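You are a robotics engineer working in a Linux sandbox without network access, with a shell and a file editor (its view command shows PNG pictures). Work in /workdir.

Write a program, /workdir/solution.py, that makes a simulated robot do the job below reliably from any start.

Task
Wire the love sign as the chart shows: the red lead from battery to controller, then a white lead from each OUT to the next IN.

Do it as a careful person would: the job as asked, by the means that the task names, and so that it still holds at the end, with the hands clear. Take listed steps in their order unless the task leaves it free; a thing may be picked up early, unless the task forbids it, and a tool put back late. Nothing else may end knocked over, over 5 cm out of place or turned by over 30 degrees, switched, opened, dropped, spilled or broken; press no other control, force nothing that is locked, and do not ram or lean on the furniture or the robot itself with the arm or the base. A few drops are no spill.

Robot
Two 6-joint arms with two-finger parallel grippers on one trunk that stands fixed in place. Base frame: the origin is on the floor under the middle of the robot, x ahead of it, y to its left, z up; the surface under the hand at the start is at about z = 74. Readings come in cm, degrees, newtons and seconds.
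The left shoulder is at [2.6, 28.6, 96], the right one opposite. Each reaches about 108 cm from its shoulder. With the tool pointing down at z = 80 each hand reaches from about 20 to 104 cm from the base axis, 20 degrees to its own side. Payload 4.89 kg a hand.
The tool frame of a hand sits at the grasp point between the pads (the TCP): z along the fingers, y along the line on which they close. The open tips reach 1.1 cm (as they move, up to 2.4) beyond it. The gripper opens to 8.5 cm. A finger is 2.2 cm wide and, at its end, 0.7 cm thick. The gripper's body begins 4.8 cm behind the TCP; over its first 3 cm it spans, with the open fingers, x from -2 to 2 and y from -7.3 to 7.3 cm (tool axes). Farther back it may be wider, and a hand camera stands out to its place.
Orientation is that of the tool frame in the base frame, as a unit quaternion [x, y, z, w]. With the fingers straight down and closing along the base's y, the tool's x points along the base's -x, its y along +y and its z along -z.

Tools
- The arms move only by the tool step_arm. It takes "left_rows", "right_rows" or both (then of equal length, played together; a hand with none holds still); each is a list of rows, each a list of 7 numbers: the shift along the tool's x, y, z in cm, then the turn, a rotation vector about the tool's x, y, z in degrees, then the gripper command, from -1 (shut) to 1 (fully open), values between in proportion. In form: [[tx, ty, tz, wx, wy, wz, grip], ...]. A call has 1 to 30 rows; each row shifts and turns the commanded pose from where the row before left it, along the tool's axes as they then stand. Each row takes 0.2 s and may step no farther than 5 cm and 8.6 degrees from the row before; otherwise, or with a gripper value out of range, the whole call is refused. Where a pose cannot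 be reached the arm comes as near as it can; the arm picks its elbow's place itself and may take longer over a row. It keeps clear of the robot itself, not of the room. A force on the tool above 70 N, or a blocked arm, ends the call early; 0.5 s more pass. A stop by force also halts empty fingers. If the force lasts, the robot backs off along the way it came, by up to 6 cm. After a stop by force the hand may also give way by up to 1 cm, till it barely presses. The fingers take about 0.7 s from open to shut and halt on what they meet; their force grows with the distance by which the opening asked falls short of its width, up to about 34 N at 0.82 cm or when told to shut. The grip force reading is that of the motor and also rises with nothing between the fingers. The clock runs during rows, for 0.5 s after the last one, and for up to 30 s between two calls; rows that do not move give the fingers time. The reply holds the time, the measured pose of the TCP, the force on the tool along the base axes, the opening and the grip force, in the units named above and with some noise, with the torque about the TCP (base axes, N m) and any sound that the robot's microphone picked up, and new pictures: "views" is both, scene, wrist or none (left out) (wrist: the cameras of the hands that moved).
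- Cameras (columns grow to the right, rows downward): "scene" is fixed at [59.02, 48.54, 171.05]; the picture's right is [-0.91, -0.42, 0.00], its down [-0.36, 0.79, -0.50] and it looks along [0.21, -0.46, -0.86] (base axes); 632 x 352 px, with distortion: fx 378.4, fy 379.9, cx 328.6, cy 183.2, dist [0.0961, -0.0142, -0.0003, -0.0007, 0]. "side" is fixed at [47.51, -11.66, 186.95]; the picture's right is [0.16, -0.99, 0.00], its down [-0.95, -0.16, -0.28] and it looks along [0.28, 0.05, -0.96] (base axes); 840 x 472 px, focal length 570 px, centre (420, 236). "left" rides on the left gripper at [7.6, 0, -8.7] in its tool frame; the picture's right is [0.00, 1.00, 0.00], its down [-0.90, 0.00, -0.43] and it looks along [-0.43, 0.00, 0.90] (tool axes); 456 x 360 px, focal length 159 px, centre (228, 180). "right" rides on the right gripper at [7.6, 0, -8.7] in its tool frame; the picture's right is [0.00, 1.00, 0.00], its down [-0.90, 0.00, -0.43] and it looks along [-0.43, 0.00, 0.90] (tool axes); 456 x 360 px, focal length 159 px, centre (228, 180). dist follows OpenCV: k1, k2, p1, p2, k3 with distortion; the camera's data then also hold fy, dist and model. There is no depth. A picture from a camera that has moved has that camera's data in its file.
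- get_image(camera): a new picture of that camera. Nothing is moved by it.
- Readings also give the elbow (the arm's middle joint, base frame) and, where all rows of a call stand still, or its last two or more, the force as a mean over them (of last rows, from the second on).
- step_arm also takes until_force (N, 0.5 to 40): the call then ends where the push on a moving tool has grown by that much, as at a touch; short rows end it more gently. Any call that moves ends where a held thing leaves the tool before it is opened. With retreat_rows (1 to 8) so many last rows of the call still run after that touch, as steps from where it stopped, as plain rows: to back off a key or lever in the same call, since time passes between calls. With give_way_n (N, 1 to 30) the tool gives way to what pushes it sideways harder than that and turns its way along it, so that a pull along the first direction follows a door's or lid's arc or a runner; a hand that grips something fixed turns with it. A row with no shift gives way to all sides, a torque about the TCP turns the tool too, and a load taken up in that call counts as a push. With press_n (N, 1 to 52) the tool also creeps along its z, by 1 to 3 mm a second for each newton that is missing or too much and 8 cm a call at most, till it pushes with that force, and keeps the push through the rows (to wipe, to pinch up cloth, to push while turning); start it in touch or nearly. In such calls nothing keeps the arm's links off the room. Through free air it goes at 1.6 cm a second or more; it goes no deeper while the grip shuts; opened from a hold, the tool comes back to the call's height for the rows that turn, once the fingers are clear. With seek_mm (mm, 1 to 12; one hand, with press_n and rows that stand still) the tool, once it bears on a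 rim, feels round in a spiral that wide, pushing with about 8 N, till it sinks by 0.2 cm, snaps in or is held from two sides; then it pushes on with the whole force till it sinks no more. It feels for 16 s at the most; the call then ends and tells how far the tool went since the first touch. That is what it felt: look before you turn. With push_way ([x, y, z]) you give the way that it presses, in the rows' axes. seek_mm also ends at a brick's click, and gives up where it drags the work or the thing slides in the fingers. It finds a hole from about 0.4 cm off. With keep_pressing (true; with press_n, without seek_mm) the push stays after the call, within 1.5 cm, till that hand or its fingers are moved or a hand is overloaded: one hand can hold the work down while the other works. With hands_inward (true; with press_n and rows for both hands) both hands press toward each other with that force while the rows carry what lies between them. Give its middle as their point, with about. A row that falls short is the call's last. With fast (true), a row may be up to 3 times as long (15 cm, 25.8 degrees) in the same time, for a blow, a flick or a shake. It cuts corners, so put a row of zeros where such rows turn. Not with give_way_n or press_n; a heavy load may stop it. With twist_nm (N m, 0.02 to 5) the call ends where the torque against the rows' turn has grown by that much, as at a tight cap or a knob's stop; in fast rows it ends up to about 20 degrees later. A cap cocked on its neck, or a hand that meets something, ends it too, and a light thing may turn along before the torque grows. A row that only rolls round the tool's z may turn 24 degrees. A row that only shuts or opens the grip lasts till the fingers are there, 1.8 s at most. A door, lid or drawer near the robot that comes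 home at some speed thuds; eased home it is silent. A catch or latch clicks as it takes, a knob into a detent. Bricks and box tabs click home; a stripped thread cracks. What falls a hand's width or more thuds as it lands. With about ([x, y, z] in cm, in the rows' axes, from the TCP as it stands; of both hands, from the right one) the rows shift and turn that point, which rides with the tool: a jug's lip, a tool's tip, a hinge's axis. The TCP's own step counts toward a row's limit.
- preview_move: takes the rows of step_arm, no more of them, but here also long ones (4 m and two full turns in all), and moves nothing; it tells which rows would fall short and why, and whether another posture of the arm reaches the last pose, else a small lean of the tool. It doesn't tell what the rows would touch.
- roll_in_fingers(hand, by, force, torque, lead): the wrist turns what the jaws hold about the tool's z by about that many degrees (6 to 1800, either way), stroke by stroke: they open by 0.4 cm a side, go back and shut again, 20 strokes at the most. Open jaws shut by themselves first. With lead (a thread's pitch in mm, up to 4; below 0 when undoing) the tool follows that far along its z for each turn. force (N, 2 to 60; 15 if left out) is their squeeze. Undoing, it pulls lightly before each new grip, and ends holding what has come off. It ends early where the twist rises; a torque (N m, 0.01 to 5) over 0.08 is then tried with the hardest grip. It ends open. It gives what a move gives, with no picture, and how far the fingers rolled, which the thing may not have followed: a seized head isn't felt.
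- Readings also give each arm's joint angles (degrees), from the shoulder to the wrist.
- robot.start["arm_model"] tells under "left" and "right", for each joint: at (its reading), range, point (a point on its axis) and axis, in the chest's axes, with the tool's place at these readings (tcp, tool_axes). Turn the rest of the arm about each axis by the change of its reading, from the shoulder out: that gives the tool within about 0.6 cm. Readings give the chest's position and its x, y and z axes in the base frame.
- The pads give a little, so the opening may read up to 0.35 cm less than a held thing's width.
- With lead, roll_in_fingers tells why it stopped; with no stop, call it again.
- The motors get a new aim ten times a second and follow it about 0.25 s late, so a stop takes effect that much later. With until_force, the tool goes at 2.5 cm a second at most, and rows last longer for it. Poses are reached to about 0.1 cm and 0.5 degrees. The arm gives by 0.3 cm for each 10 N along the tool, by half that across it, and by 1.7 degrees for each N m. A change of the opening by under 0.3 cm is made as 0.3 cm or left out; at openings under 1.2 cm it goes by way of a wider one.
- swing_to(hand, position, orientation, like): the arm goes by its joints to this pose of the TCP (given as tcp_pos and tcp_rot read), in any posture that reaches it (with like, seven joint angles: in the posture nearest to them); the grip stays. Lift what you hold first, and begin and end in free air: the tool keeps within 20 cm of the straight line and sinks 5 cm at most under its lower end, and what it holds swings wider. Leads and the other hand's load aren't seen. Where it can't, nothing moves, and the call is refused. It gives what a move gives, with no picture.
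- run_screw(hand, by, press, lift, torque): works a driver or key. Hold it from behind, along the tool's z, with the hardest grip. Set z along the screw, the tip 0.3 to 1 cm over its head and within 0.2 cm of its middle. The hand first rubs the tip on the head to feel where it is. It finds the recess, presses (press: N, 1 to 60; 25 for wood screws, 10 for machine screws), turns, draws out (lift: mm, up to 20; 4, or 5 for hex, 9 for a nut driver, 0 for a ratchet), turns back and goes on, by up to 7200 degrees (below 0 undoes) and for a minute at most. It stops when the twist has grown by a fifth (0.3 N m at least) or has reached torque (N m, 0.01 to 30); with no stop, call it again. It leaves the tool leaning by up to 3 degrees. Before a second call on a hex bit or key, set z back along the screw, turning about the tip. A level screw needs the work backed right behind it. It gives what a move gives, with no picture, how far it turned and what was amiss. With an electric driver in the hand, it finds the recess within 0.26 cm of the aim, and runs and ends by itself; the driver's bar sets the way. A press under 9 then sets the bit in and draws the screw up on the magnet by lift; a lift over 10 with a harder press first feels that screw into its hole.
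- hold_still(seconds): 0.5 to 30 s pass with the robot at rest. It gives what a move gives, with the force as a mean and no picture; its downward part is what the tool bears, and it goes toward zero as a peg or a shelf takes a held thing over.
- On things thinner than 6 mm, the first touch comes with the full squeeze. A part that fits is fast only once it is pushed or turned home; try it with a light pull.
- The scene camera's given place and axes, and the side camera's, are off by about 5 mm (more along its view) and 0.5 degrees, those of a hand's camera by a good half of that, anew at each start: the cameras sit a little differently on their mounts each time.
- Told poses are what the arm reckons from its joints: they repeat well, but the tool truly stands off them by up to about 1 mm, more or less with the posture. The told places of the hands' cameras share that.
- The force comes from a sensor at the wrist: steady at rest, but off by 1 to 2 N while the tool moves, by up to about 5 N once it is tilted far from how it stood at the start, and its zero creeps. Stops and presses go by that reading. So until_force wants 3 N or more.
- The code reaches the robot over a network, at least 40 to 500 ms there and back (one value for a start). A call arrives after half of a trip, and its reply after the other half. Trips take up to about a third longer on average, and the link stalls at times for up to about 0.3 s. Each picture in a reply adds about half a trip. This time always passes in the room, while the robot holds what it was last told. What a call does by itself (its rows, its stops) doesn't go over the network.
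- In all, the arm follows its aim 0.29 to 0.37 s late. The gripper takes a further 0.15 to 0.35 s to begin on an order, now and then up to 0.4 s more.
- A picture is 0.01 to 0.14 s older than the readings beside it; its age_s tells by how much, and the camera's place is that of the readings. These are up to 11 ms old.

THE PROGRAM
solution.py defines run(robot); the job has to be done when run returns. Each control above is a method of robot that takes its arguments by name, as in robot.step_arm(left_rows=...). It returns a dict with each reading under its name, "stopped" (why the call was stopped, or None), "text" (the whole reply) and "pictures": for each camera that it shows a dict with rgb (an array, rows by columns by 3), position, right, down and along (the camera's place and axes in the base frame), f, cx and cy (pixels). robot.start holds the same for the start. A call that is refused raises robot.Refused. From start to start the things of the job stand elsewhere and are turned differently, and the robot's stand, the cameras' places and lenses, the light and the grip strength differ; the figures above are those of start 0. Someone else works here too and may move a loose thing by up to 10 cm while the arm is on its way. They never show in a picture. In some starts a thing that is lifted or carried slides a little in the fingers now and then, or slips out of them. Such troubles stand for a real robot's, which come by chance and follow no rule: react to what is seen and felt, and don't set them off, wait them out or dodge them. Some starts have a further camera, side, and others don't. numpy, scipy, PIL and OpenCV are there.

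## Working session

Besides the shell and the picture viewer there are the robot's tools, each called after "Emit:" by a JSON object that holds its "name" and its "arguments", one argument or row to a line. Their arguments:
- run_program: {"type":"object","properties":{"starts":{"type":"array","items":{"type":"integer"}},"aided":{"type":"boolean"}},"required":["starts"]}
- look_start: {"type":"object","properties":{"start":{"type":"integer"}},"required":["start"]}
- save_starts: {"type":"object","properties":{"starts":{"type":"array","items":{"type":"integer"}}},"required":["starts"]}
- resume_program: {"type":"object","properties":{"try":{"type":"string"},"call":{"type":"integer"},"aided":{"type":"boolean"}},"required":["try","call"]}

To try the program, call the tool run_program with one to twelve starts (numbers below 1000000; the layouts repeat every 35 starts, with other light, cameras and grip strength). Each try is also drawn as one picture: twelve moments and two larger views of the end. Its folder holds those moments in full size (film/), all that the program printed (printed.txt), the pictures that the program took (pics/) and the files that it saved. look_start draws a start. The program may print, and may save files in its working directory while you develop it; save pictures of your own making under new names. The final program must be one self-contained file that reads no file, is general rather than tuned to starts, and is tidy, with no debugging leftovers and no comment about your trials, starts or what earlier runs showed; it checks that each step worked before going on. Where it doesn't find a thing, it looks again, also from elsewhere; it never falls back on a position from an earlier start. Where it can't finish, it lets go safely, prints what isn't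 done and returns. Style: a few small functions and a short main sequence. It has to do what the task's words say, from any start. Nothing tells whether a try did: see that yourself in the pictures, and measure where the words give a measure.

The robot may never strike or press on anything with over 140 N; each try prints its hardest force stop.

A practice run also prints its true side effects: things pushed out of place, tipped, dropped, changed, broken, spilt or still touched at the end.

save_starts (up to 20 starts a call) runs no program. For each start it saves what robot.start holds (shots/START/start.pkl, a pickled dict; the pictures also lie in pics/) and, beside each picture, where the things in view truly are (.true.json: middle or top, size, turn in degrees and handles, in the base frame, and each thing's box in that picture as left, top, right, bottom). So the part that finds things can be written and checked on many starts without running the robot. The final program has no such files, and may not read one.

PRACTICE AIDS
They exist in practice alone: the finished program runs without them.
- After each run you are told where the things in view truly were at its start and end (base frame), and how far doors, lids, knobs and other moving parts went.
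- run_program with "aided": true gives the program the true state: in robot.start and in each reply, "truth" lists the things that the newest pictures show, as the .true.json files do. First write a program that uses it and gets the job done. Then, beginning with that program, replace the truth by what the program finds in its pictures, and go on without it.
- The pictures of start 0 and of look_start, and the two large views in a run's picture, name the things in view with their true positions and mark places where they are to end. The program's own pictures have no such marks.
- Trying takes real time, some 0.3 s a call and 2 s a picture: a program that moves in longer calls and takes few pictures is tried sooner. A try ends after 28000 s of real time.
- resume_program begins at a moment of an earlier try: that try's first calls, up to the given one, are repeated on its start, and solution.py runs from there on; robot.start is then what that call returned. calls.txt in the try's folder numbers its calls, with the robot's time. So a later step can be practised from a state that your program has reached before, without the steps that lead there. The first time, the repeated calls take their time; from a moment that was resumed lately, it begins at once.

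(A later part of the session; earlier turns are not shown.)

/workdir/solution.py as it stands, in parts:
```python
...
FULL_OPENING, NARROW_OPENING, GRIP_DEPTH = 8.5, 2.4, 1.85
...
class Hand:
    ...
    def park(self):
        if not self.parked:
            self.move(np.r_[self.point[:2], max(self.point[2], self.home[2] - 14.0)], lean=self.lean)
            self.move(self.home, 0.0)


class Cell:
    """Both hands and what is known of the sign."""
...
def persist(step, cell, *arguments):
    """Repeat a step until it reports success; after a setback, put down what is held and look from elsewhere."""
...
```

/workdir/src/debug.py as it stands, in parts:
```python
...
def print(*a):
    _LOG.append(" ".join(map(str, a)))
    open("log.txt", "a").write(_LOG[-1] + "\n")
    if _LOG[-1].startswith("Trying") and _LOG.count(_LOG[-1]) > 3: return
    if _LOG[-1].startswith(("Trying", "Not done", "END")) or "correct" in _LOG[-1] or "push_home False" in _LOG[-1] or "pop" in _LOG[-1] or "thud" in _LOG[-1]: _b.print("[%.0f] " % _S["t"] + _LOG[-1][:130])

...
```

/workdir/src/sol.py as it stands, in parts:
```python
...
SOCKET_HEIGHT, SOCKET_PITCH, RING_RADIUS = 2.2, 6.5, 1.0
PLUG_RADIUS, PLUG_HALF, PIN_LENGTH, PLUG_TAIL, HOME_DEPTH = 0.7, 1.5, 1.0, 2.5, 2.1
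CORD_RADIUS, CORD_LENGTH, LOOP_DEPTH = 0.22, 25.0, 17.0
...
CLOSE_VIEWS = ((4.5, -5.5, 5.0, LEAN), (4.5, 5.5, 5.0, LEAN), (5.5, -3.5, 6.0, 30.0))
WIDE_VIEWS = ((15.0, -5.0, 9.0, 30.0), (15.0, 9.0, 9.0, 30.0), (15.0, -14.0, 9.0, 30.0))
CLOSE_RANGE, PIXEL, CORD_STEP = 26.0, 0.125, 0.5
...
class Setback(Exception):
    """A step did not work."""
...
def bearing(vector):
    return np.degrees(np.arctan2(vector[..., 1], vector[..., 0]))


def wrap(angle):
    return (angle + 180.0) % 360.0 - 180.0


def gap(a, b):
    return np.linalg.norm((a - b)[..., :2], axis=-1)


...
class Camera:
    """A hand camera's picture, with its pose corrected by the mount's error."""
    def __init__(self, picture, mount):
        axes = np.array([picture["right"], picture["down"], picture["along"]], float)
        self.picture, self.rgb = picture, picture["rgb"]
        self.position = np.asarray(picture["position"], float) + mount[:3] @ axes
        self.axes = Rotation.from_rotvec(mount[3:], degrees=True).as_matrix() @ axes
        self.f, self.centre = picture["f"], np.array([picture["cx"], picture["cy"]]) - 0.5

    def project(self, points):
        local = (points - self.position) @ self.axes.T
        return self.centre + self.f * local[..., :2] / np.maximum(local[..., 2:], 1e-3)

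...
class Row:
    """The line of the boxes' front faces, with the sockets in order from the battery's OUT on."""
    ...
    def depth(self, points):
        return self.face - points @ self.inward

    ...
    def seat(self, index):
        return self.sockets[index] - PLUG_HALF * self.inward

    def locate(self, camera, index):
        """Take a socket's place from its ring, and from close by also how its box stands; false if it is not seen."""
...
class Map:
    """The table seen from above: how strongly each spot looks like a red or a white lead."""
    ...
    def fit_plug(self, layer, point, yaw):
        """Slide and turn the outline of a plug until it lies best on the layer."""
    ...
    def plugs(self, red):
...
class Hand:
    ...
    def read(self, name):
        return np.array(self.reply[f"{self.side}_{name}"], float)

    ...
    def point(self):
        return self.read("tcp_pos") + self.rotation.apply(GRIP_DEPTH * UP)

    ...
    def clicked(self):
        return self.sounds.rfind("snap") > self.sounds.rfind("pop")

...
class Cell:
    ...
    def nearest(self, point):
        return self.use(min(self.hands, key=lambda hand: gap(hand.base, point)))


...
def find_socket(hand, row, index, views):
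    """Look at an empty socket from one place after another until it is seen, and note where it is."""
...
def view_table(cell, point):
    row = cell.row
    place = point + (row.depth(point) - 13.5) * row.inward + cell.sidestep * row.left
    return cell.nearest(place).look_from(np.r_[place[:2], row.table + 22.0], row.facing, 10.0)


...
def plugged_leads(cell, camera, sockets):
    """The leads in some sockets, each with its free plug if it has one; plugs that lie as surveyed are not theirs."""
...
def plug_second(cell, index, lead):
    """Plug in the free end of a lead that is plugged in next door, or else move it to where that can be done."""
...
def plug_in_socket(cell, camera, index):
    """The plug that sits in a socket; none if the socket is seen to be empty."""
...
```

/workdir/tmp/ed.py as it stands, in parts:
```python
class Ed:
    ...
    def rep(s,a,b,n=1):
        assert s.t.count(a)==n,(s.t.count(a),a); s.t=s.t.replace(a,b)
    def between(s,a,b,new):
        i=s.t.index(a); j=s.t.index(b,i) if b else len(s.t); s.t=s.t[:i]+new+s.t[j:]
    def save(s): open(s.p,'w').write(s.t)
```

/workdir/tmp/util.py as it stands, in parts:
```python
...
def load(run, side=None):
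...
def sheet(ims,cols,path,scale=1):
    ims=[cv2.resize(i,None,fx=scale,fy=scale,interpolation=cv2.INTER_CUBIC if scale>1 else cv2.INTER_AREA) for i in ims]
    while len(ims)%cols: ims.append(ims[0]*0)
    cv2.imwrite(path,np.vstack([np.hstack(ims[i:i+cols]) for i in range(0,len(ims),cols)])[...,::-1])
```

View /workdir/runs/035_start21000/film.png

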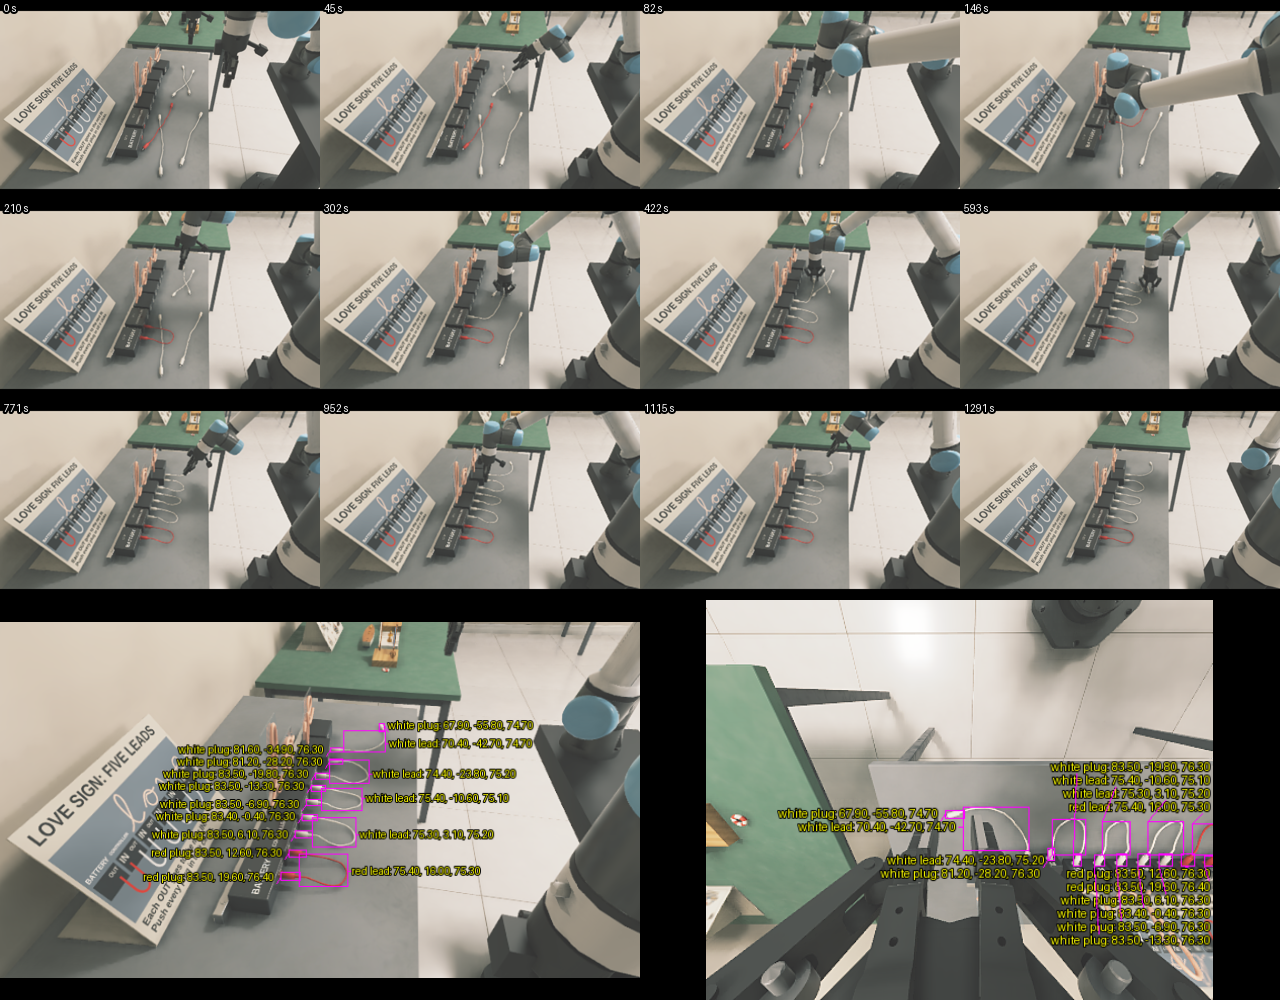

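```bash
cd /workdir && cat src/debug.py && cat tmp/util.py && ls runs/035_start21000/pics | sed -n 1,400p | tr '\n' ' ' | cut -c1-3000; sed -n 305,322p runs/035_start21000/calls.txt | cut -c1-200
```

```text
# ================================================================ DEV ONLY
import functools, time as _time
np.set_printoptions(precision=2, suppress=True, linewidth=200)
_S = {"t": 0.0, "n": 0, "calls": 0}
def _short(v):
    if isinstance(v, Hand): return v.side
    if isinstance(v, Plug): return "plug(%.2f,%.2f,%.0f,s%.2f)" % (*v.point[:2], v.yaw, v.score)
    if isinstance(v, (Row, Cell, Map, Lead)): return ""
    if isinstance(v, Hold): return "hold(%s %.2f,%.2f,%.0f back %.1f roll %.0f)" % (v.hand.side, *v.point[:2], v.yaw, v.back, v.roll)
    if isinstance(v, (float, np.floating)): return "%.2f" % v
    if isinstance(v, np.ndarray): return str(v) if v.size < 8 else "."
    return str(v)[:60]
def _wrap(name):
    f = globals()[name]
    @functools.wraps(f)
    def g(*a, **k):
        print("[%.0f c%d] %s" % (_S["t"], _S["calls"], name), *[_short(v) for v in a])
        r = f(*a, **k)
        if r is not None and not isinstance(r, (list, Map)): print("     ->", name, _short(r))
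        return r
    globals()[name] = g
for _n in "find_row back_box take lay push_home plug_first plug_second hoist correct advance".split():
    if _n in globals(): _wrap(_n)
_cal = calibrate
def calibrate(*a):
    r = _cal(*a); print("calibrate", r); return r
_send = Hand.send
def _send2(self, rows, **o):
    _send(self, rows, **o); r = self.reply; _S["t"] = r["time"]
    if o or r["stopped"] or r.get("heard") or len(rows) == 1:
        print("     send", self.side, self.point, "F", self.read("contact_force"), "w", self.read("grip_width"), ("touch" if "changed by" in (r["stopped"] or "") else (r["stopped"] or "")[:90]), r.get("heard") or "")
Hand.send = _send2
_move = Hand.move
def _move2(self, points, *a, **k):
    ok = _move(self, points, *a, **k)
    e = self.point - np.atleast_2d(points)[-1]
    if ok and np.linalg.norm(e) > 0.5: print("     SHORT", self.side, np.atleast_2d(points)[-1], e, self.read("joint angles"))
    return ok
Hand.move = _move2
_trace, _plugs = Map.follow, Map.plugs
def _draw(M):
    im = np.stack([np.maximum(*M.layers.values()), M.layers[False], M.layers[False]], -1); im = (np.clip(im, 0, 1) * 200).astype(np.uint8).copy()
    px = lambda p: tuple(np.round((p - M.corner)[1::-1] / PIXEL).astype(int).tolist())
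    for p in M._P: cv2.arrowedLine(im, px(p.point), px(p.point + 4 * heading(p.yaw)), (0, 255, 0), 1, tipLength=.3)
    for path, end in M._T: cv2.polylines(im, [np.array([px(q) for q in path])], False, (0, 160, 255) if end else (255, 255, 0), 1)
    cv2.imwrite(M._name, im[::-1, ::-1, ::-1])
def _plugs2(self, red, *a):
    r = _plugs(self, red, *a); _S["n"] += 1
    self._P, self._T, self._name = r, [], "map%02d.png" % _S["n"]
    print("     map%02d" % _S["n"], *[_short(p)[4:] for p in r if p.point[0] < self.corner[0] + 35.7]); _draw(self)
    return r
def _trace2(self, *a):
    r = _trace(self, *a)
    if hasattr(self, "_T"): self._T.append(r[:2]); _draw(self)
    return r
Map.plugs, Map.follow = _plugs2, _trace2
class _Count:
    def __init__(self, robot): self._r = robot
    def __getattr__(self, n):
        v = getattr(self._r, n)
        if n in ("step_arm", "get_image", "hold_still"): _S["calls"] += 1
        return v
_run = run
def run(robot):
    t = _time.time(); _run(_Count(robot)); print("END sim %.0f s real %.0f s calls %d" % (_S["t"], _time.time() - t, _S["calls"]))

_fs = find_socket
def find_socket(hand, row, index, *a):
    c = _S["calls"]; r = _fs(hand, row, index, *a); print("     socket", index, row.sockets[index], r, "looks", (_S["calls"] - c) // 2); return r
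import builtins as _b
_LOG = []
def print(*a):
    _LOG.append(" ".join(map(str, a)))
    open("log.txt", "a").write(_LOG[-1] + "\n")
    if _LOG[-1].startswith("Trying") and _LOG.count(_LOG[-1]) > 3: return
    if _LOG[-1].startswith(("Trying", "Not done", "END")) or "correct" in _LOG[-1] or "push_home False" in _LOG[-1] or "pop" in _LOG[-1] or "thud" in _LOG[-1]: _b.print("[%.0f] " % _S["t"] + _LOG[-1][:130])

_pis = plug_in_socket
def plug_in_socket(cell, camera, index):
    r = _pis(cell, camera, index); print("     in", index, _short(r) if r else cell.row.sockets[index]); return r
_pc = place_costs
def place_costs(cell, index, lead, places):
    r = _pc(cell, index, lead, places); print("     costs", _short(lead.plug), r.round().astype(int)); return r

_h0 = hoist
def hoist(hold, row):
    n = row.pinches(hold.lead.path).sum()
    if n: _b.print("pinch", n, _short(hold))
    return _h0(hold, row)
_pi = push_in
def push_in(hand, row):
    if "truth" in hand.robot.start:
        r = hand.robot.get_image(camera=hand.side)
        print("     TRUE", hand.side, [(np.round(np.array(t["centre"]) - hand.point, 2).tolist(), t["centre"][2], t["centre"][1], t.get("tilt")) for t in r.get("truth", []) if "plug" in t["name"] and gap(np.array(t["centre"]), hand.point) < 2])
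    _pi(hand, row)
import json, glob, os, re, sys, numpy as np, cv2
sys.path.insert(0,'/workdir/src')
def load(run, side=None):
    out=[]
    for f in sorted(glob.glob(run+'/pics/*.png')):
        n=os.path.basename(f)[:-4]
        if n.startswith('000') or not n.endswith(('left','right')): continue
        if side and not n.endswith(side): continue
        d=json.load(open(f[:-4]+'.json')); d['rgb']=cv2.imread(f)[...,::-1].copy(); d['name']=n; d['side']=n.split('_')[1]
        out.append(d)
    return out
def truth(start):
    th={}
    for f in glob.glob(f'/workdir/shots/{start}/pics/*.true.json'):
        for t in json.load(open(f))['things']: th[(t['name'],tuple(t['centre']))]=t
    return list(th.values())
def sheet(ims,cols,path,scale=1):
    ims=[cv2.resize(i,None,fx=scale,fy=scale,interpolation=cv2.INTER_CUBIC if scale>1 else cv2.INTER_AREA) for i in ims]
    while len(ims)%cols: ims.append(ims[0]*0)
    cv2.imwrite(path,np.vstack([np.hstack(ims[i:i+cols]) for i in range(0,len(ims),cols)])[...,::-1])
000_left.json 000_left.png 000_right.json 000_right.png 000_scene.json 000_scene.png 000_side.json 000_side.png 005_left.json 005_left.png 007_left.json 007_left.png 009_left.json 009_left.png 012_left.json 012_left.png 014_left.json 014_left.png 016_left.json 016_left.png 019_left.json 019_left.png 024_right.json 024_right.png 026_right.json 026_right.png 028_right.json 028_right.png 031_right.json 031_right.png 033_right.json 033_right.png 035_right.json 035_right.png 038_right.json 038_right.png 045_right.json 045_right.png 056_left.json 056_left.png 059_left.json 059_left.png 061_left.json 061_left.png 064_left.json 064_left.png 069_right.json 069_right.png 071_right.json 071_right.png 073_right.json 073_right.png 079_left.json 079_left.png 097_left.json 097_left.png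 106_left.json 106_left.png 109_left.json 109_left.png 117_left.json 117_left.png 126_left.json 126_left.png 131_right.json 131_right.png 133_right.json 133_right.png 135_right.json 135_right.png 138_right.json 138_right.png 142_left.json 142_left.png 144_left.json 144_left.png 147_left.json 147_left.png 162_left.json 162_left.png 174_right.json 174_right.png 176_right.json 176_right.png 184_right.json 184_right.png 193_right.json 193_right.png 195_right.json 195_right.png 197_right.json 197_right.png 199_right.json 199_right.png 201_right.json 201_right.png 206_left.json 206_left.png 208_left.json 208_left.png 210_left.json 210_left.png 226_left.json 226_left.png 237_right.json 237_right.png 239_right.json 239_right.png 247_right.json 247_right.png 255_right.json 255_right.png 258_right.json 258_right.png 260_right.json 260_right.png 262_right.json 262_right.png 264_right.json 264_right.png 268_left.json 268_left.png 270_left.json 270_left.png 275_right.json 275_right.png 289_right.json 289_right.png 297_right.json 297_right.png 300_right.json 300_right.png 307_right.json 307_right.png 315_right.json 315_right.png 318_right.json 318_right.png 320_right.json 320_right.png 322_right.json 322_right.png 324_right.json 324_right.png 328_left.json 328_left.png 330_left.json 330_left.png 334_right.json 334_right.png 349_right.json 349_right.png 357_right.json 357_right.png 368_right.json 368_right.png 370_right.json 370_right.png 372_right.json 372_right.png 374_right.json 374_right.png 376_right.json 376_right.png 378_right.json 378_right.png 380_right.json 380_right.png 382_right.json 382_right.png 384_right.json 384_right.png 386_right.json 386_right.png 388_right.json 388_right.png 390_right.json 390_right.png 392_right.json 392_right.png 394_right.json 394_right.png 397_right.json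 397_right.png 399_right.json 399_right.png 401_right.json 401_right.png 403_right.json 403_right.png 405_right.json 405_right.png 407_right.json 407_right.png 409_right.json 409_right.png 411_right.json 411_right.png 413_right.json 413_right.png 415_right.json 415_right.png 417_right.json 417_right.png 419_right.json 419_right.png 421_right.json 421_right.png 423_right.json 423_right.png 425_right.json 42
305 630.1 s step_arm
306 631.3 s step_arm
307 632.5 s step_arm
308 636.9 s step_arm
309 638.3 s step_arm
310 639.6 s step_arm
311 641.8 s step_arm
312 641.9 s get_image
313 646.7 s step_arm
314 648.3 s step_arm
315 652.0 s step_arm
316 653.3 s step_arm
317 654.9 s step_arm
318 657.2 s step_arm
319 659.7 s step_arm
320 661.0 s step_arm
321 665.4 s step_arm
322 665.5 s get_image
```

View /workdir/runs/035_start21000/map14.png

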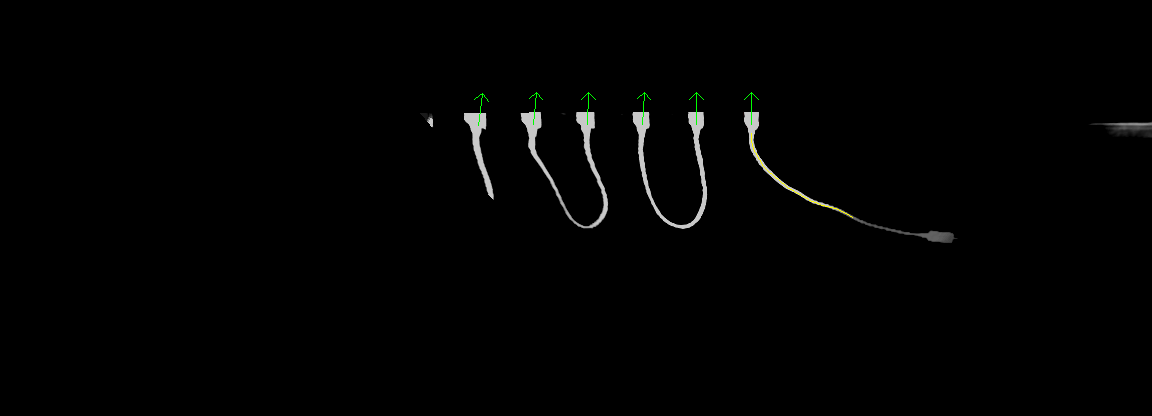

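```bash
cd /workdir && python3 - <<'E'
import sys; sys.path.insert(0,'tmp')
from util import *
P=load('runs/035_start21000')
names=[p['name'] for p in P]
i=names.index('391_right') if '391_right' in names else None
print([ (p['name'],np.round(p['position'],1).tolist()) for p in P if 360<int(p['name'][:3])<400 and len(p['name'].split('_')[0])==3])
E
grep -c get_image runs/035_start21000/calls.txt; awk '$1<=312 && /get_image/' runs/035_start21000/calls.txt | wc -l
```

```text
[('368_right', [62.1, -45.7, 105.0]), ('370_right', [58.2, -38.0, 90.5]), ('372_right', [58.1, -24.0, 90.6]), ('374_right', [58.2, -47.0, 90.7]), ('376_right', [72.0, -38.5, 91.0]), ('378_right', [72.0, -27.5, 91.0]), ('380_right', [67.7, -36.5, 87.6]), ('382_right', [62.0, -45.6, 105.1]), ('384_right', [58.1, -38.0, 90.4]), ('386_right', [58.1, -24.0, 90.5]), ('388_right', [58.1, -47.1, 90.6]), ('390_right', [72.1, -38.4, 91.0]), ('392_right', [72.0, -27.5, 91.0]), ('394_right', [67.6, -36.5, 87.6]), ('397_right', [62.0, -41.6, 105.0]), ('399_right', [58.1, -38.0, 90.6])]
356
73
```

```bash
cd /workdir && python3 - <<'E'
import sys; sys.path.insert(0,'tmp')
from util import *
P=load('runs/035_start21000')
P=[p for p in P if len(p['name'].split('_')[0])==3]
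print([(p['name'],np.round(p['position'],1).tolist()) for p in P[68:76]])
sheet([P[72]['rgb'],P[73]['rgb']],2,'tmp/a.png',1.7)
p=P[72]; print(p['name'])
E
```

```text
[('328_left', [62.0, 10.8, 104.9]), ('330_left', [62.0, 32.4, 105.0]), ('334_right', [68.2, -29.2, 93.0]), ('349_right', [72.0, -38.5, 91.0]), ('357_right', [62.0, -45.6, 105.0]), ('368_right', [62.1, -45.7, 105.0]), ('370_right', [58.2, -38.0, 90.5]), ('372_right', [58.1, -24.0, 90.6])]
357_right
```

View /workdir/tmp/a.png

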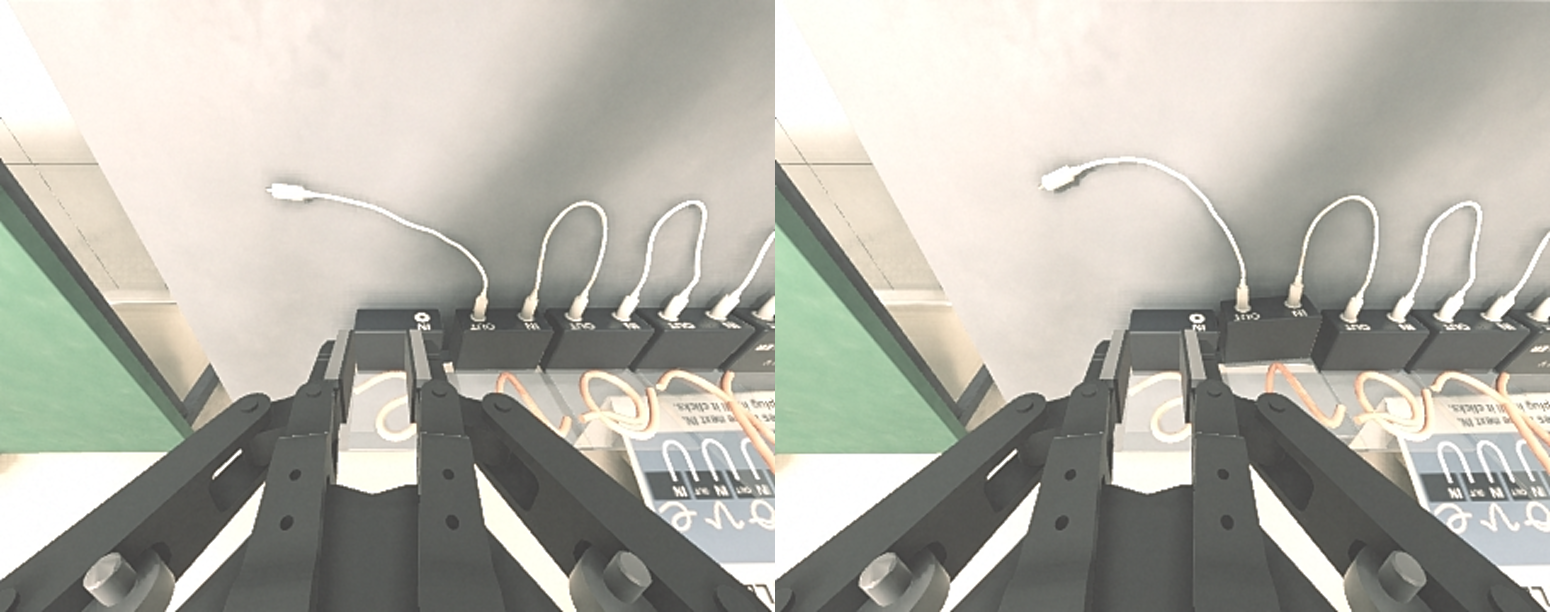

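```bash
cd /workdir && python3 - <<'E'
import sys; sys.path.insert(0,'tmp')
from util import *
im=cv2.imread('runs/035_start21000/pics/357_right.png')[...,::-1]
np.set_printoptions(linewidth=220)
for c in range(3): print(im[100:124:1,168,c])
print(im[112,140:200:2,1])
print(im[112,140:200:2,2])
for c in range(3): print(im[110:135:1,215,c])
E
ls runs | sed 's/_start.*//' | uniq -c | tail -15; ls tmp | head -80
```

```text
[225 225 216 214 204 195 189 184 234 255 255 255 255 253 254 254 255 186 194 201 205 208 216 223]
[216 217 209 209 198 191 185 178 228 255 255 255 255 254 255 254 255 182 189 196 197 200 208 214]
[206 208 200 198 188 181 176 169 220 255 254 255 255 254 253 251 253 172 179 187 190 192 199 205]
[230 231 230 229 231 230 228 224 199 253 255 254 255 255 255 255 255 255 255 255 255 231 189 192 197 206 209 215 213 211]
[220 221 220 219 221 221 218 214 188 243 254 254 255 255 255 255 255 255 254 255 255 223 181 184 188 197 198 205 204 201]
[237 238 236 235 233 227 219 214 207 241 255 255 202 211 224 225 225 227 230 229 231 233 232 230 228]
[226 228 227 226 224 218 211 206 200 236 255 255 197 204 216 217 217 219 220 220 221 223 224 221 219]
[218 218 218 216 214 208 200 197 193 230 253 254 188 194 206 207 209 209 210 212 213 214 213 212 210]
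      7 021
      4 022
      8 023
     12 024
      8 025
     12 026
      8 027
     12 028
     12 029
     12 030
      8 031
      1 032
      1 033
     10 034
     12 035
a.png
b.png
base.py
c.png
cal.py
cnt
det1.py
e1.py
e2.py
e3.py
e4.py
e5.py
ed.py
exp1.py
exp17.py
exp2.py
fault.py
fault2.py
land.py
map1.py
maps.py
mkexp.sh
moved.py
pics.py
probe.py
retrace.py
ring1.py
seat.py
sk3.py
skew.pkl
skew.py
skewstat.py
skewstat2.py
stat.py
t1.py
t2.py
t3.py
t4.py
t5.py
util.py
v1.png
v2.png
v3.png
```

```bash
cd /workdir && cat > tmp/bright.py <<'E'
import sys; sys.path.insert(0,'tmp')
from util import *
import sol
from multiprocessing import Pool
def f(run):
    best=[]
    tr=None
    for p in load(run):
        if abs(p['position'][2]-105)>2.5: continue
        cam=sol.Camera(p,np.zeros(6))
        g=cv2.medianBlur(p['rgb'],21)
        # table patch 6..26 cm ahead of camera-dependent face
        face=p['position'][0]+23.0
        pts=np.array([[face-d,y,74.1] for d in np.arange(4,27,2.) for y in np.arange(-22,23,2.)+p['position'][1] if -58<y<45])
        if not len(pts): continue
        px=cam.project(pts).round().astype(int)
        ok=(px[:,0]>=0)&(px[:,0]<456)&(px[:,1]>=0)&(px[:,1]<180)
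        v=g[px[ok,1],px[ok,0]]
        if len(v): best.append((int(np.percentile(v[:,1],97)),int(np.percentile(v.min(1),97)),p['name'],round(p['position'][1])))
    best.sort()
    return run,best[-1:] , int(np.median([b[0] for b in best])) if best else 0
if __name__=='__main__':
    runs=[r for r in sorted(glob.glob('runs/0*')) if r[5:8]>='021' and os.path.isdir(r+'/pics')]
    with Pool(os.cpu_count()) as P: R=P.map(f,runs)
    R=[r for r in R if r[1]]
    R.sort(key=lambda r:-r[1][0][0])
    for r in R[:25]: print(r)
    print(len(R), np.percentile([r[1][0][0] for r in R],[0,25,50,75,90,100]))
E
nproc; time python3 tmp/bright.py
```

```text
2
('runs/021_start30', [(245, 239, '322_right', -26)], 207)
('runs/035_start21000', [(243, 234, '071_right', -32)], 222)
('runs/023_start3', [(233, 225, '375_left', 38)], 171)
('runs/027_start9', [(224, 220, '428_right', -40)], 194)
('runs/024_start52', [(222, 218, '324_left', 12)], 191)
('runs/029_start2117', [(222, 213, '1367_right', -49)], 194)
('runs/026_start72', [(221, 215, '136_right', -26)], 199)
('runs/030_start3797', [(221, 212, '079_left', 12)], 201)
('runs/024_start44', [(220, 198, '196_right', -26)], 185)
('runs/035_start21017', [(220, 215, '223_left', 11)], 190)
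('runs/030_start2117', [(218, 209, '077_right', -53)], 193)
('runs/030_start3552', [(213, 201, '075_right', -31)], 182)
('runs/027_start15', [(212, 210, '246_right', -26)], 187)
('runs/030_start3587', [(212, 199, '133_right', -10)], 159)
('runs/034_start4147', [(212, 207, '083_right', -53)], 175)
('runs/035_start21013', [(211, 207, '393_right', -26)], 192)
('runs/034_start4077', [(209, 209, '072_right', -10)], 180)
('runs/026_start70', [(208, 195, '329_left', 11)], 163)
('runs/029_start271828', [(206, 198, '112_left', 8)], 175)
('runs/031_start2117', [(205, 196, '078_right', -53)], 198)
('runs/021_start32', [(203, 191, '074_right', -52)], 181)
('runs/025_start59', [(203, 188, '129_left', 21)], 182)
('runs/034_start4182', [(203, 190, '273_left', 15)], 178)
('runs/021_start29', [(202, 199, '393_right', -45)], 178)
('runs/023_start7', [(201, 195, '345_right', -27)], 184)
125 [151. 182. 191. 199. 212. 245.]
real	0m54.577s
user	1m25.626s
sys	0m2.184s
```

```bash
cd /workdir && cat tmp/retrace.py; echo ------; cat tmp/maps.py; echo -----; cat tmp/ed.py; cat build.sh; cat tmp/fault.py tmp/fault2.py | head -80
```

```text
from util import *
from sol import *
def setup(run):
    txt=open(run+'/log.txt').read()
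    ms=[np.array(eval(m)) for m in re.findall(r'calibrate \(array\((\[.*?\])\)',txt)]
    calls=[int(l.split()[0]) for l in open(run+'/calls.txt') if 'get_image' in l]
    return dict(zip(calls,[Camera(p,ms[p['side']=='right']) for p in load(run)]))
if __name__=='__main__':
  for run,face,y0,items in (('011_start8',90.,29.25,[(192,4),(202,4),(220,4),(236,4)]),('011_start6',85.,29.25,[(130,2),(140,2),(156,2),(184,2),(212,2)])):
    C=setup('/workdir/runs/'+run); row=Row([[face,y0-6.5*i,76.2] for i in range(10)])
    for c,out in items:
        cam=C[c]; raised,table=Map([cam],row,2.2),Map([cam],row)
        plugs={i:raised.fit_plug(raised.layers[False],row.seat(i),0.) for i in (out,out+1)}
        filled=[i for i,p in plugs.items() if p.score>.6]
        ends=[Plug(cam.meet(cam.project(row.seat(i)-2.5*row.inward),table.corner,UP)+2.5*row.inward,0.,1.) for i in filled]
        loose=loose_plugs(table,row,False)
        print(run,c,filled,[(p[-1].round(0)[:2].tolist(), e is not None) for p,e in [table.follow(False,e,ends+loose) for e in ends]])
------
import sys; sys.path.insert(0,'/workdir/tmp')
from util import *
run=glob.glob('/workdir/runs/'+sys.argv[1])[0]
ims=[]
for n in sys.argv[2:]:
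    im=cv2.imread(f'{run}/map{int(n):02d}.png')[...,::-1][90:400,150:1000].copy(); im=cv2.resize(im,None,fx=.75,fy=.75,interpolation=cv2.INTER_AREA)
    cv2.putText(im,n,(5,20),0,.7,(255,255,0),2); im[-1]=90; im[:,-1]=90; ims.append(im)
sheet(ims,2,'/workdir/tmp/a.png')
-----
class Ed:
    def __init__(s,p='/workdir/src/sol.py'): s.p=p; s.t=open(p).read()
    def rep(s,a,b,n=1):
        assert s.t.count(a)==n,(s.t.count(a),a); s.t=s.t.replace(a,b)
    def between(s,a,b,new):
        i=s.t.index(a); j=s.t.index(b,i) if b else len(s.t); s.t=s.t[:i]+new+s.t[j:]
    def save(s): open(s.p,'w').write(s.t)
#!/bin/bash
cd /workdir
if [ "$1" = final ]; then cp src/sol.py solution.py; else cat src/sol.py src/debug.py > solution.py; fi
python -c "import solution" && wc -l src/sol.py


# ================================================================ FAULT INJECTION
import random as _r
_F = {"n": 0, "plan": None, "carry": 0}
_take0 = take
def take(cell, hold, red):
    if _F["plan"] is None:
        _r.seed(float(cell.robot.start["left_tcp_pos"][0]) + FAULT_SEED)
        _F["plan"] = {k: _r.choice(FAULTS) for k in _r.sample(range(1, 12), 4)}
        _b.print("plan", sorted(_F["plan"].items()))
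    _F["n"] += 1; _F["kind"] = _F["plan"].get(_F["n"]); _F["carry"] = 0
    _F["at"] = _r.randint(1, 6 if not cell.row.clicked.sum() % 2 else 3)
    r = _take0(cell, hold, red)
    if _F["kind"] == "slide":
        d = _r.choice((-0.5, 0.5, 0.9)); print("FAULT rise", d); return r + d
    return r
_carry0 = Hand.carry
def _carry(self, points, yaw=None, pace=2.0, **o):
    _F["carry"] += 1
    if _F.get("kind") == "drop" and _F["carry"] == _F["at"]:
        _F["kind"] = None
        pts = np.atleast_2d(points); f = _r.uniform(0.3, 1.0)
        part = pts[:max(1, int(f * len(pts)))] if len(pts) > 2 else self.point + f * (pts[0] - self.point)
        self.go(part, self.yaw if yaw is None else self.yaw + wrap(yaw - self.yaw) * (1 if len(pts) > 2 else f), pace=pace)
        print("FAULT drop at", self.point); _b.print("FAULT drop at", self.point, _S["t"])
        self.opening = 3.0; self.send([np.zeros(6)]); self.send([np.zeros(6)] * 3); self.opening = 0.0; self.send([np.zeros(6)])
        if len(pts) > 2: points = pts[max(1, int(f * len(pts))) - 1:]
    _carry0(self, points, yaw, pace, **o)
Hand.carry = _carry


# ================================================================ FAULT INJECTION 2
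import random as _r
_G = {"done": set()}
def _mode(cell):
    if "mode" not in _G:
        _r.seed(float(cell.robot.start["left_tcp_pos"][0]))
        _G["link"] = _r.choice((1, 2, 3)); _G["mode"] = MODES[int(abs(cell.robot.start["left_tcp_pos"][1]) * 100) % len(MODES)]; _G["which"] = _r.choice((0, 1))
        _b.print("mode", _G["mode"], _G["link"], _G["which"])
    return _G["mode"]
_ps0 = plug_second
def plug_second(cell, index, lead):
    if _mode(cell) == "wrong" and index // 2 == _G["link"] and "w" not in _G["done"]:
        _G["done"].add("w"); keep = cell.surveyed
        leads = [l for l in survey(cell, False) if l.far and gap(l.plug.point, lead.plug.point) > 3]
        cell.surveyed = keep
        lead = min(leads, key=lambda l: gap(l.plug.point, cell.row.sockets[index])); print("FAULT wrong lead"); _b.print("FAULT wrong", _S["t"])
    return _ps0(cell, index, lead)
_adv0 = advance
def advance(cell, out):
    r = _adv0(cell, out)
    row = cell.row
    if _mode(cell) == "pull" and out // 2 == _G["link"] and "p" not in _G["done"] and (r if _G["which"] else row.clicked[out]):
        _G["done"].add("p"); index = out + _G["which"]
        hand = cell.use(takers_for(cell, index)[0]); point = row.seat(index) - HOLD_BACK * row.inward
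        hand.opening = NARROW_OPENING; hand.go([point + 6 * UP, point], row.facing); hand.shut(PLUG_GRIP)
        hand.move(point - 3.5 * row.inward, pace=0.2); print("FAULT pull", hand.sounds); _b.print("FAULT pull", index, hand.sounds, _S["t"]); hand.let_go()
    if _mode(cell) == "drag" and out // 2 == _G["link"] and "d" not in _G["done"] and r:
        _G["done"].add("d")
        hand = cell.use(cell.hands[1]); hand.opening = 0.0
        top = row.sockets[9] + 3.25 * row.left * -1 + 2.0 * row.inward + 3.7 * UP
        hand.go([top + 6 * UP - 4 * row.inward, top + 1.5 * UP], row.facing, 20.0)
        hand.move(top - 1.0 * UP, lean=20.0, pace=0.15, until_force=22.0)
        hand.send([np.r_[hand.rotation.inv().apply(-0.3 * row.inward), 0, 0, 0]] * 18, press_n=25.0)
        hand.opening = NARROW_OPENING; hand.move(hand.point + 6 * UP, lean=20.0); _b.print("FAULT drag", _S["t"])
    return r
```

```bash
cd /workdir && cp src/sol.py src/sol_v18.py && python3 - <<'E'
import sys; sys.path.insert(0,'tmp')
from ed import Ed
e=Ed()
e.rep('''        red = ground[..., 1] / ground[..., 0] - view[..., 1] / view[..., 0]
        return {True: np.clip((red - 0.06) / 0.25, 0, 1), False: np.clip((view[..., 1] / grey - 1.05) / 0.22, 0, 1)}
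''','''        headroom = np.clip(252 - grey, 14, 0.27 * grey)  # on a glaring table, white is clipped
        white = (view[..., 1] - grey) / headroom
        red = ground[..., 1] / ground[..., 0] - view[..., 1] / view[..., 0]
        return {True: np.clip((red - 0.06) / 0.25, 0, 1), False: np.clip((white - 0.185) / 0.815, 0, 1)}
''')
e.rep('''    places = [(lead.path[i], bearing(lead.path[i - 2] - lead.path[i + 2]), 0.0, PLUG_TAIL + i * CORD_STEP)
''','''    beyond = PLUG_TAIL + (0.0 if lead.plug else CORD_LENGTH - len(lead.path) * CORD_STEP)
    places = [(lead.path[i], bearing(lead.path[i - 2] - lead.path[i + 2]), 0.0, beyond + i * CORD_STEP)
''')
e.between('def plug_in_socket','def advance','''def plug_in_socket(cell, camera, index):
    """The plug that sits in a socket, whose box may have slid; none if the socket is seen to be empty."""
    row, raised = cell.row, Map([camera], cell.row, SOCKET_HEIGHT)
    fits = (raised.fit_plug(raised.layers[index < 2], row.seat(index) + aside * row.left - back * row.inward, row.facing)
            for aside, back in product((0.0, 1.8, -1.8), (0.0, 2.0, 4.0)))
    plug = next((fit for fit in fits if fit.score > 0.6 and abs(wrap(fit.yaw - row.facing)) < 25), None)
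    expected = plug and row.clicked[index]
    if not expected or row.depth(plug.point) >= HOME_DEPTH:
        views = WIDE_VIEWS if expected else WIDE_VIEWS + CLOSE_VIEWS
        if row.locate(camera, index) or find_socket(cell.nearest(row.sockets[index]), row, index, views):
            row.clicked[index] = False
            return None
    if not plug:
        raise Setback("a socket is not in sight")
    row.sockets[index] += (plug.point - row.sockets[index]) @ row.left * row.left
    return plug


''')
e.rep('''        plug_second(cell, filled[0] ^ 1, *plugged_leads(cell, camera, filled))
''','''        lead, = plugged_leads(cell, camera, filled)
        if not lead.plug:
            lead, = plugged_leads(cell, view_table(cell, lead.path[0]), filled)
        plug_second(cell, filled[0] ^ 1, lead)
''')
e.save()
E
awk 'length>120{print FILENAME": "FNR": "length}' src/sol.py
cat > tmp/cmpc.py <<'E'
import sys; sys.path.insert(0,'tmp')
from util import *
import sol, sol_v18
from multiprocessing import Pool
def f(run):
    txt=open(run+'/log.txt').read()
    ms=[np.array(eval(m)) for m in re.findall(r'calibrate \(array\((\[.*?\])\)',txt)]
    so={}
    for m in re.finditer(r'(?:socket|in) (\d) \[\s*([-\d.]+)\s+([-\d.]+)\s+([-\d.]+)',txt): so.setdefault(int(m[1]),[float(m[i]) for i in (2,3,4)])
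    if len(so)<10:
        so={i:[so[0][0],so[0][1]-6.6*i,so[0][2]] for i in range(10)}
    S=[so[i] for i in range(10)]
    out=[];n=0
    for p in load(run):
        if abs(p['position'][2]-105)>2.5: continue
        if np.percentile(cv2.medianBlur(p['rgb'],21)[60:170,60:400,1],90)<195: continue
        n+=1
        if n>22: break
        r=[]
        for m in (sol_v18,sol):
            M=m.Map([m.Camera(p,ms[p['side']=='right'])],m.Row(S)); r.append((M,M.plugs(False)))
        (Mo,o),(Mn,nw)=r
        new=[q for q in nw if all(sol.gap(q.point,k.point)>1 for k in o)]
        lost=[q for q in o if all(sol.gap(q.point,k.point)>1 for k in nw)]
        fm=lambda L:[(*np.round(q.point[:2],1).tolist(),round(q.yaw),round(float(q.score),2)) for q in L]
        if new or lost:
            out.append((p['name'],'new',fm(new),'lost',fm(lost)))
            cv2.imwrite('tmp/cnt/%s_%s.png'%(run.split('/')[1],p['name']),(np.vstack([Mo.layers[False][::-1,::-1],Mn.layers[False][::-1,::-1]])*255).astype(np.uint8))
    return run,n,out
if __name__=='__main__':
    runs=['runs/'+r for r in '021_start30 035_start21000 023_start3 027_start9 024_start52 026_start72 030_start3797 024_start44 035_start21017 027_start15 035_start21013 026_start70'.split()]
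    with Pool(2) as P:
        for run,n,out in P.imap(f,runs):
            print(run,n)
            for o in out: print('   ',*o)
E
ls tmp/cnt | head -3; time python3 tmp/cmpc.py
```

```text
src/sol.py: 793: 121
0
1
2
runs/021_start30 23
    194_right new [(70.8, -32.2, -88, 0.84)] lost []
runs/035_start21000 23
    069_right new [(65.4, -45.1, -100, 0.84), (66.4, -20.5, 99, 0.82), (72.9, -50.1, -77, 0.81)] lost []
    071_right new [(72.8, -49.6, -77, 0.88), (65.5, -44.7, -100, 0.87)] lost []
    131_right new [(66.4, -20.5, 99, 0.82)] lost []
    135_right new [(65.5, -44.7, -100, 0.85)] lost []
    138_right new [(65.5, -45.1, -100, 0.86), (72.8, -50.0, -77, 0.82)] lost []
    193_right new [(66.5, -20.5, 100, 0.84)] lost []
    195_right new [(65.5, -45.0, -100, 0.86), (72.9, -49.9, -78, 0.83)] lost []
    199_right new [(65.5, -44.7, -100, 0.86)] lost []
    201_right new [(65.5, -45.1, -100, 0.86), (73.0, -50.1, -78, 0.83)] lost []
    237_right new [(65.5, -45.0, -100, 0.85), (73.0, -50.0, -78, 0.84)] lost []
    255_right new [(64.3, -44.8, -105, 0.87), (73.0, -49.9, -77, 0.82)] lost []
    258_right new [(64.3, -44.5, -105, 0.85)] lost []
    262_right new [(72.9, -49.7, -77, 0.86), (64.4, -44.4, -106, 0.86)] lost []
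    264_right new [(64.3, -44.8, -105, 0.86), (66.5, -20.4, 99, 0.84), (73.0, -50.0, -77, 0.83), (71.7, -15.3, 77, 0.82)] lost []
    315_right new [(72.9, -49.5, -77, 0.85)] lost []
runs/023_start3 23
    058_left new [(60.3, 10.3, -104, 0.81)] lost []
    060_left new [(60.4, 10.7, -104, 0.81)] lost []
    317_left new [(70.8, -8.0, -64, 0.82)] lost []
    375_left new [(78.6, -6.1, 88, 0.82)] lost []
runs/027_start9 19
runs/024_start52 13
    058_left new [(62.3, -5.8, 102, 0.74)] lost []
    103_left new [(62.3, -5.7, 102, 0.73)] lost []
    140_left new [(62.3, -5.9, 102, 0.73)] lost []
    266_left new [(62.2, -5.9, 103, 0.71)] lost []
runs/026_start72 19
    143_left new [(60.9, 4.0, -100, 0.82)] lost []
runs/030_start3797 14
    079_left new [(62.2, -5.8, 102, 0.82)] lost []
    129_left new [(62.2, -5.7, 102, 0.81)] lost []
    155_left new [(62.2, -5.7, 102, 0.82)] lost []
    348_left new [(62.2, -5.8, 103, 0.82)] lost []
    494_left new [(62.2, -5.7, 102, 0.82)] lost []
runs/024_start44 13
runs/035_start21017 17
    184_left new [(62.2, -5.6, 102, 0.76)] lost []
    223_left new [(62.2, -5.6, 102, 0.78)] lost []
runs/027_start15 13
runs/035_start21013 8
runs/026_start70 8
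real	1m11.826s
user	2m18.932s
sys	0m2.894s
```

```bash
cd /workdir && python3 - <<'E'
import cv2,numpy as np
a=cv2.imread('tmp/cnt/035_start21000_071_right.png'); b=cv2.imread('tmp/cnt/021_start30_194_right.png')
im=np.hstack([a[:,350:],b[:,350:]]); im[416]=128; im[:,802]=128
cv2.imwrite('tmp/a.png',im)
E
python3 - <<'E'
import sys; sys.path.insert(0,'/workdir/tmp')
from ed import Ed
e=Ed()
e.rep('''    fits = (raised.fit_plug(raised.layers[index < 2], row.seat(index) + aside * row.left - back * row.inward, row.facing)
            for aside, back in product((0.0, 1.8, -1.8), (0.0, 2.0, 4.0)))
''','''    offsets = [aside * row.left - back * row.inward for aside, back in product((0.0, 1.8, -1.8), (0.0, 2.0, 4.0))]
    fits = (raised.fit_plug(raised.layers[index < 2], row.seat(index) + offset, row.facing) for offset in offsets)
''')
e.save()
E
awk 'length>120{print FILENAME": "FNR": "length}' src/sol.py
```

```text
(no output)
```

View /workdir/tmp/a.png

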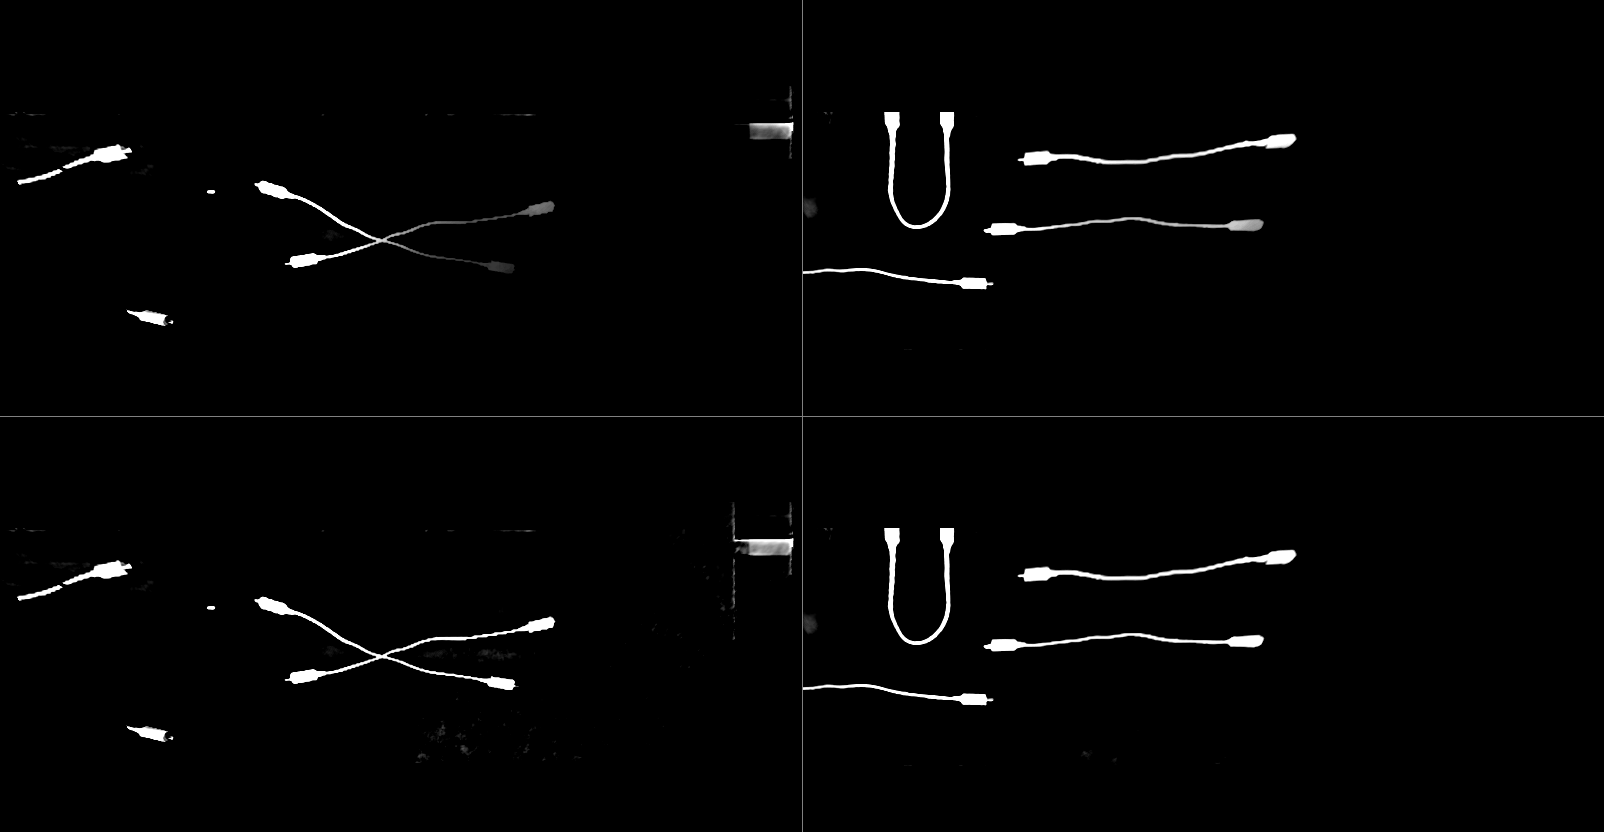

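```bash
cd /workdir && cat > tmp/res21000.py <<'E'


def find_row(cell):
    cell.hands[0].mount = np.array([0.14, 0.01, 0.37, 0.06, -0.36, -0.24]); cell.hands[1].mount = np.array([0.27, 0.19, -0.03, 0.34, -0.17, -0.21])
    cell.row = Row([[84.82,19.44,76.32],[84.71,12.57,76.32],[84.83,5.97,76.32],[84.98,-.39,76.32],[84.81,-6.96,76.32],[84.99,-13.39,76.32],[85.07,-19.94,76.32],[85.02,-26.36,76.32],[85.06,-32.93,76.32],[85.04,-40.61,76.32]])
    cell.row.clicked[:9] = True
    cell.hands[1].yaw, cell.hands[1].lean, cell.hands[1].opening = -120.0, 5.0, NARROW_OPENING
    return True
def _run(robot):
    cell = Cell(robot); find_row(cell)
    for link in (4, 3, 4, 2):
        print("END link", link, persist(advance, cell, 2 * link))
    for hand in cell.hands: hand.park()
E
./build.sh && cat tmp/res21000.py >> solution.py
```

```text
862 src/sol.py
```

Emit:
{"name": "resume_program", "arguments": {
  "try": "035_start21000",
  "call": 320
}}

```text
start 21000: the program ran to its end; ended at 730 s after 40 calls; force stops 0; side effects: none; picture: runs/036_start21000/film.png
truly, at the start (base frame, cm): red lead middle [77.5, 8.3, 74.5]; red plug middle [82.1, 22.5, 74.7], turned -26.0 degrees; red plug middle [75.0, -6.4, 74.7], turned 179.0 degrees; white lead middle [76.0, 18.5, 74.3]; white plug middle [73.5, 33.2, 74.7], turned -169.0 degrees; white plug middle [79.6, 4.0, 74.7], turned 12.0 degrees; white lead middle [63.0, 13.0, 74.3]; white plug middle [65.8, 27.7, 74.7], turned -13.0 degrees; white plug middle [59.2, -1.4, 74.7], turned 167.0 degrees; white lead middle [69.4, -30.0, 74.5]; white plug middle [75.1, -16.3, 74.7], turned 163.0 degrees; white plug middle [65.6, -44.4, 74.7], turned -10.0 degrees; white lead middle [70.0,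 -34.6, 74.3]; white plug middle [66.4, -20.1, 74.7], turned 10.0 degrees; white plug middle [72.8, -49.2, 74.7], turned -168.0 degrees; neon v letter middle [89.3, -29.5, 82.1], turned -90.0 degrees
truly, at the end (base frame, cm): red lead middle [75.4, 16.0, 75.3]; red plug middle [83.5, 12.6, 76.3], turned -45.0 degrees; red plug middle [83.5, 19.6, 76.4], turned -79.0 degrees; white lead middle [75.3, 3.1, 75.2]; white plug middle [83.5, 6.1, 76.3], turned 83.0 degrees; white plug middle [83.4, -0.4, 76.3], turned -88.0 degrees; white lead middle [75.4, -10.6, 75.1]; white plug middle [83.5, -6.9, 76.3], turned -86.0 degrees; white plug middle [83.5, -13.3, 76.3], turned -90.0 degrees; white lead middle [74.7, -24.5, 75.2]; white plug middle [81.8, -28.9, 76.3], turned -80.0 degrees; white plug middle [83.5, -19.8, 76.3], turned -90.0 degrees; white lead middle [74.9, -38.8, 75.2]; white plug middle [82.7, -35.2, 76.3], turned -80.0 degrees; white plug middle [83.5, -40.5, 76.3], turned -90.0 degrees
[672] [672 c8] correct  8 plug(82.26,-34.87,10,s0.70)
[715] END link 4 True
[718] END link 3 True
[721] END link 4 True
[725] END link 2 True
[730] END sim 730 s real 49 s calls 40
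```

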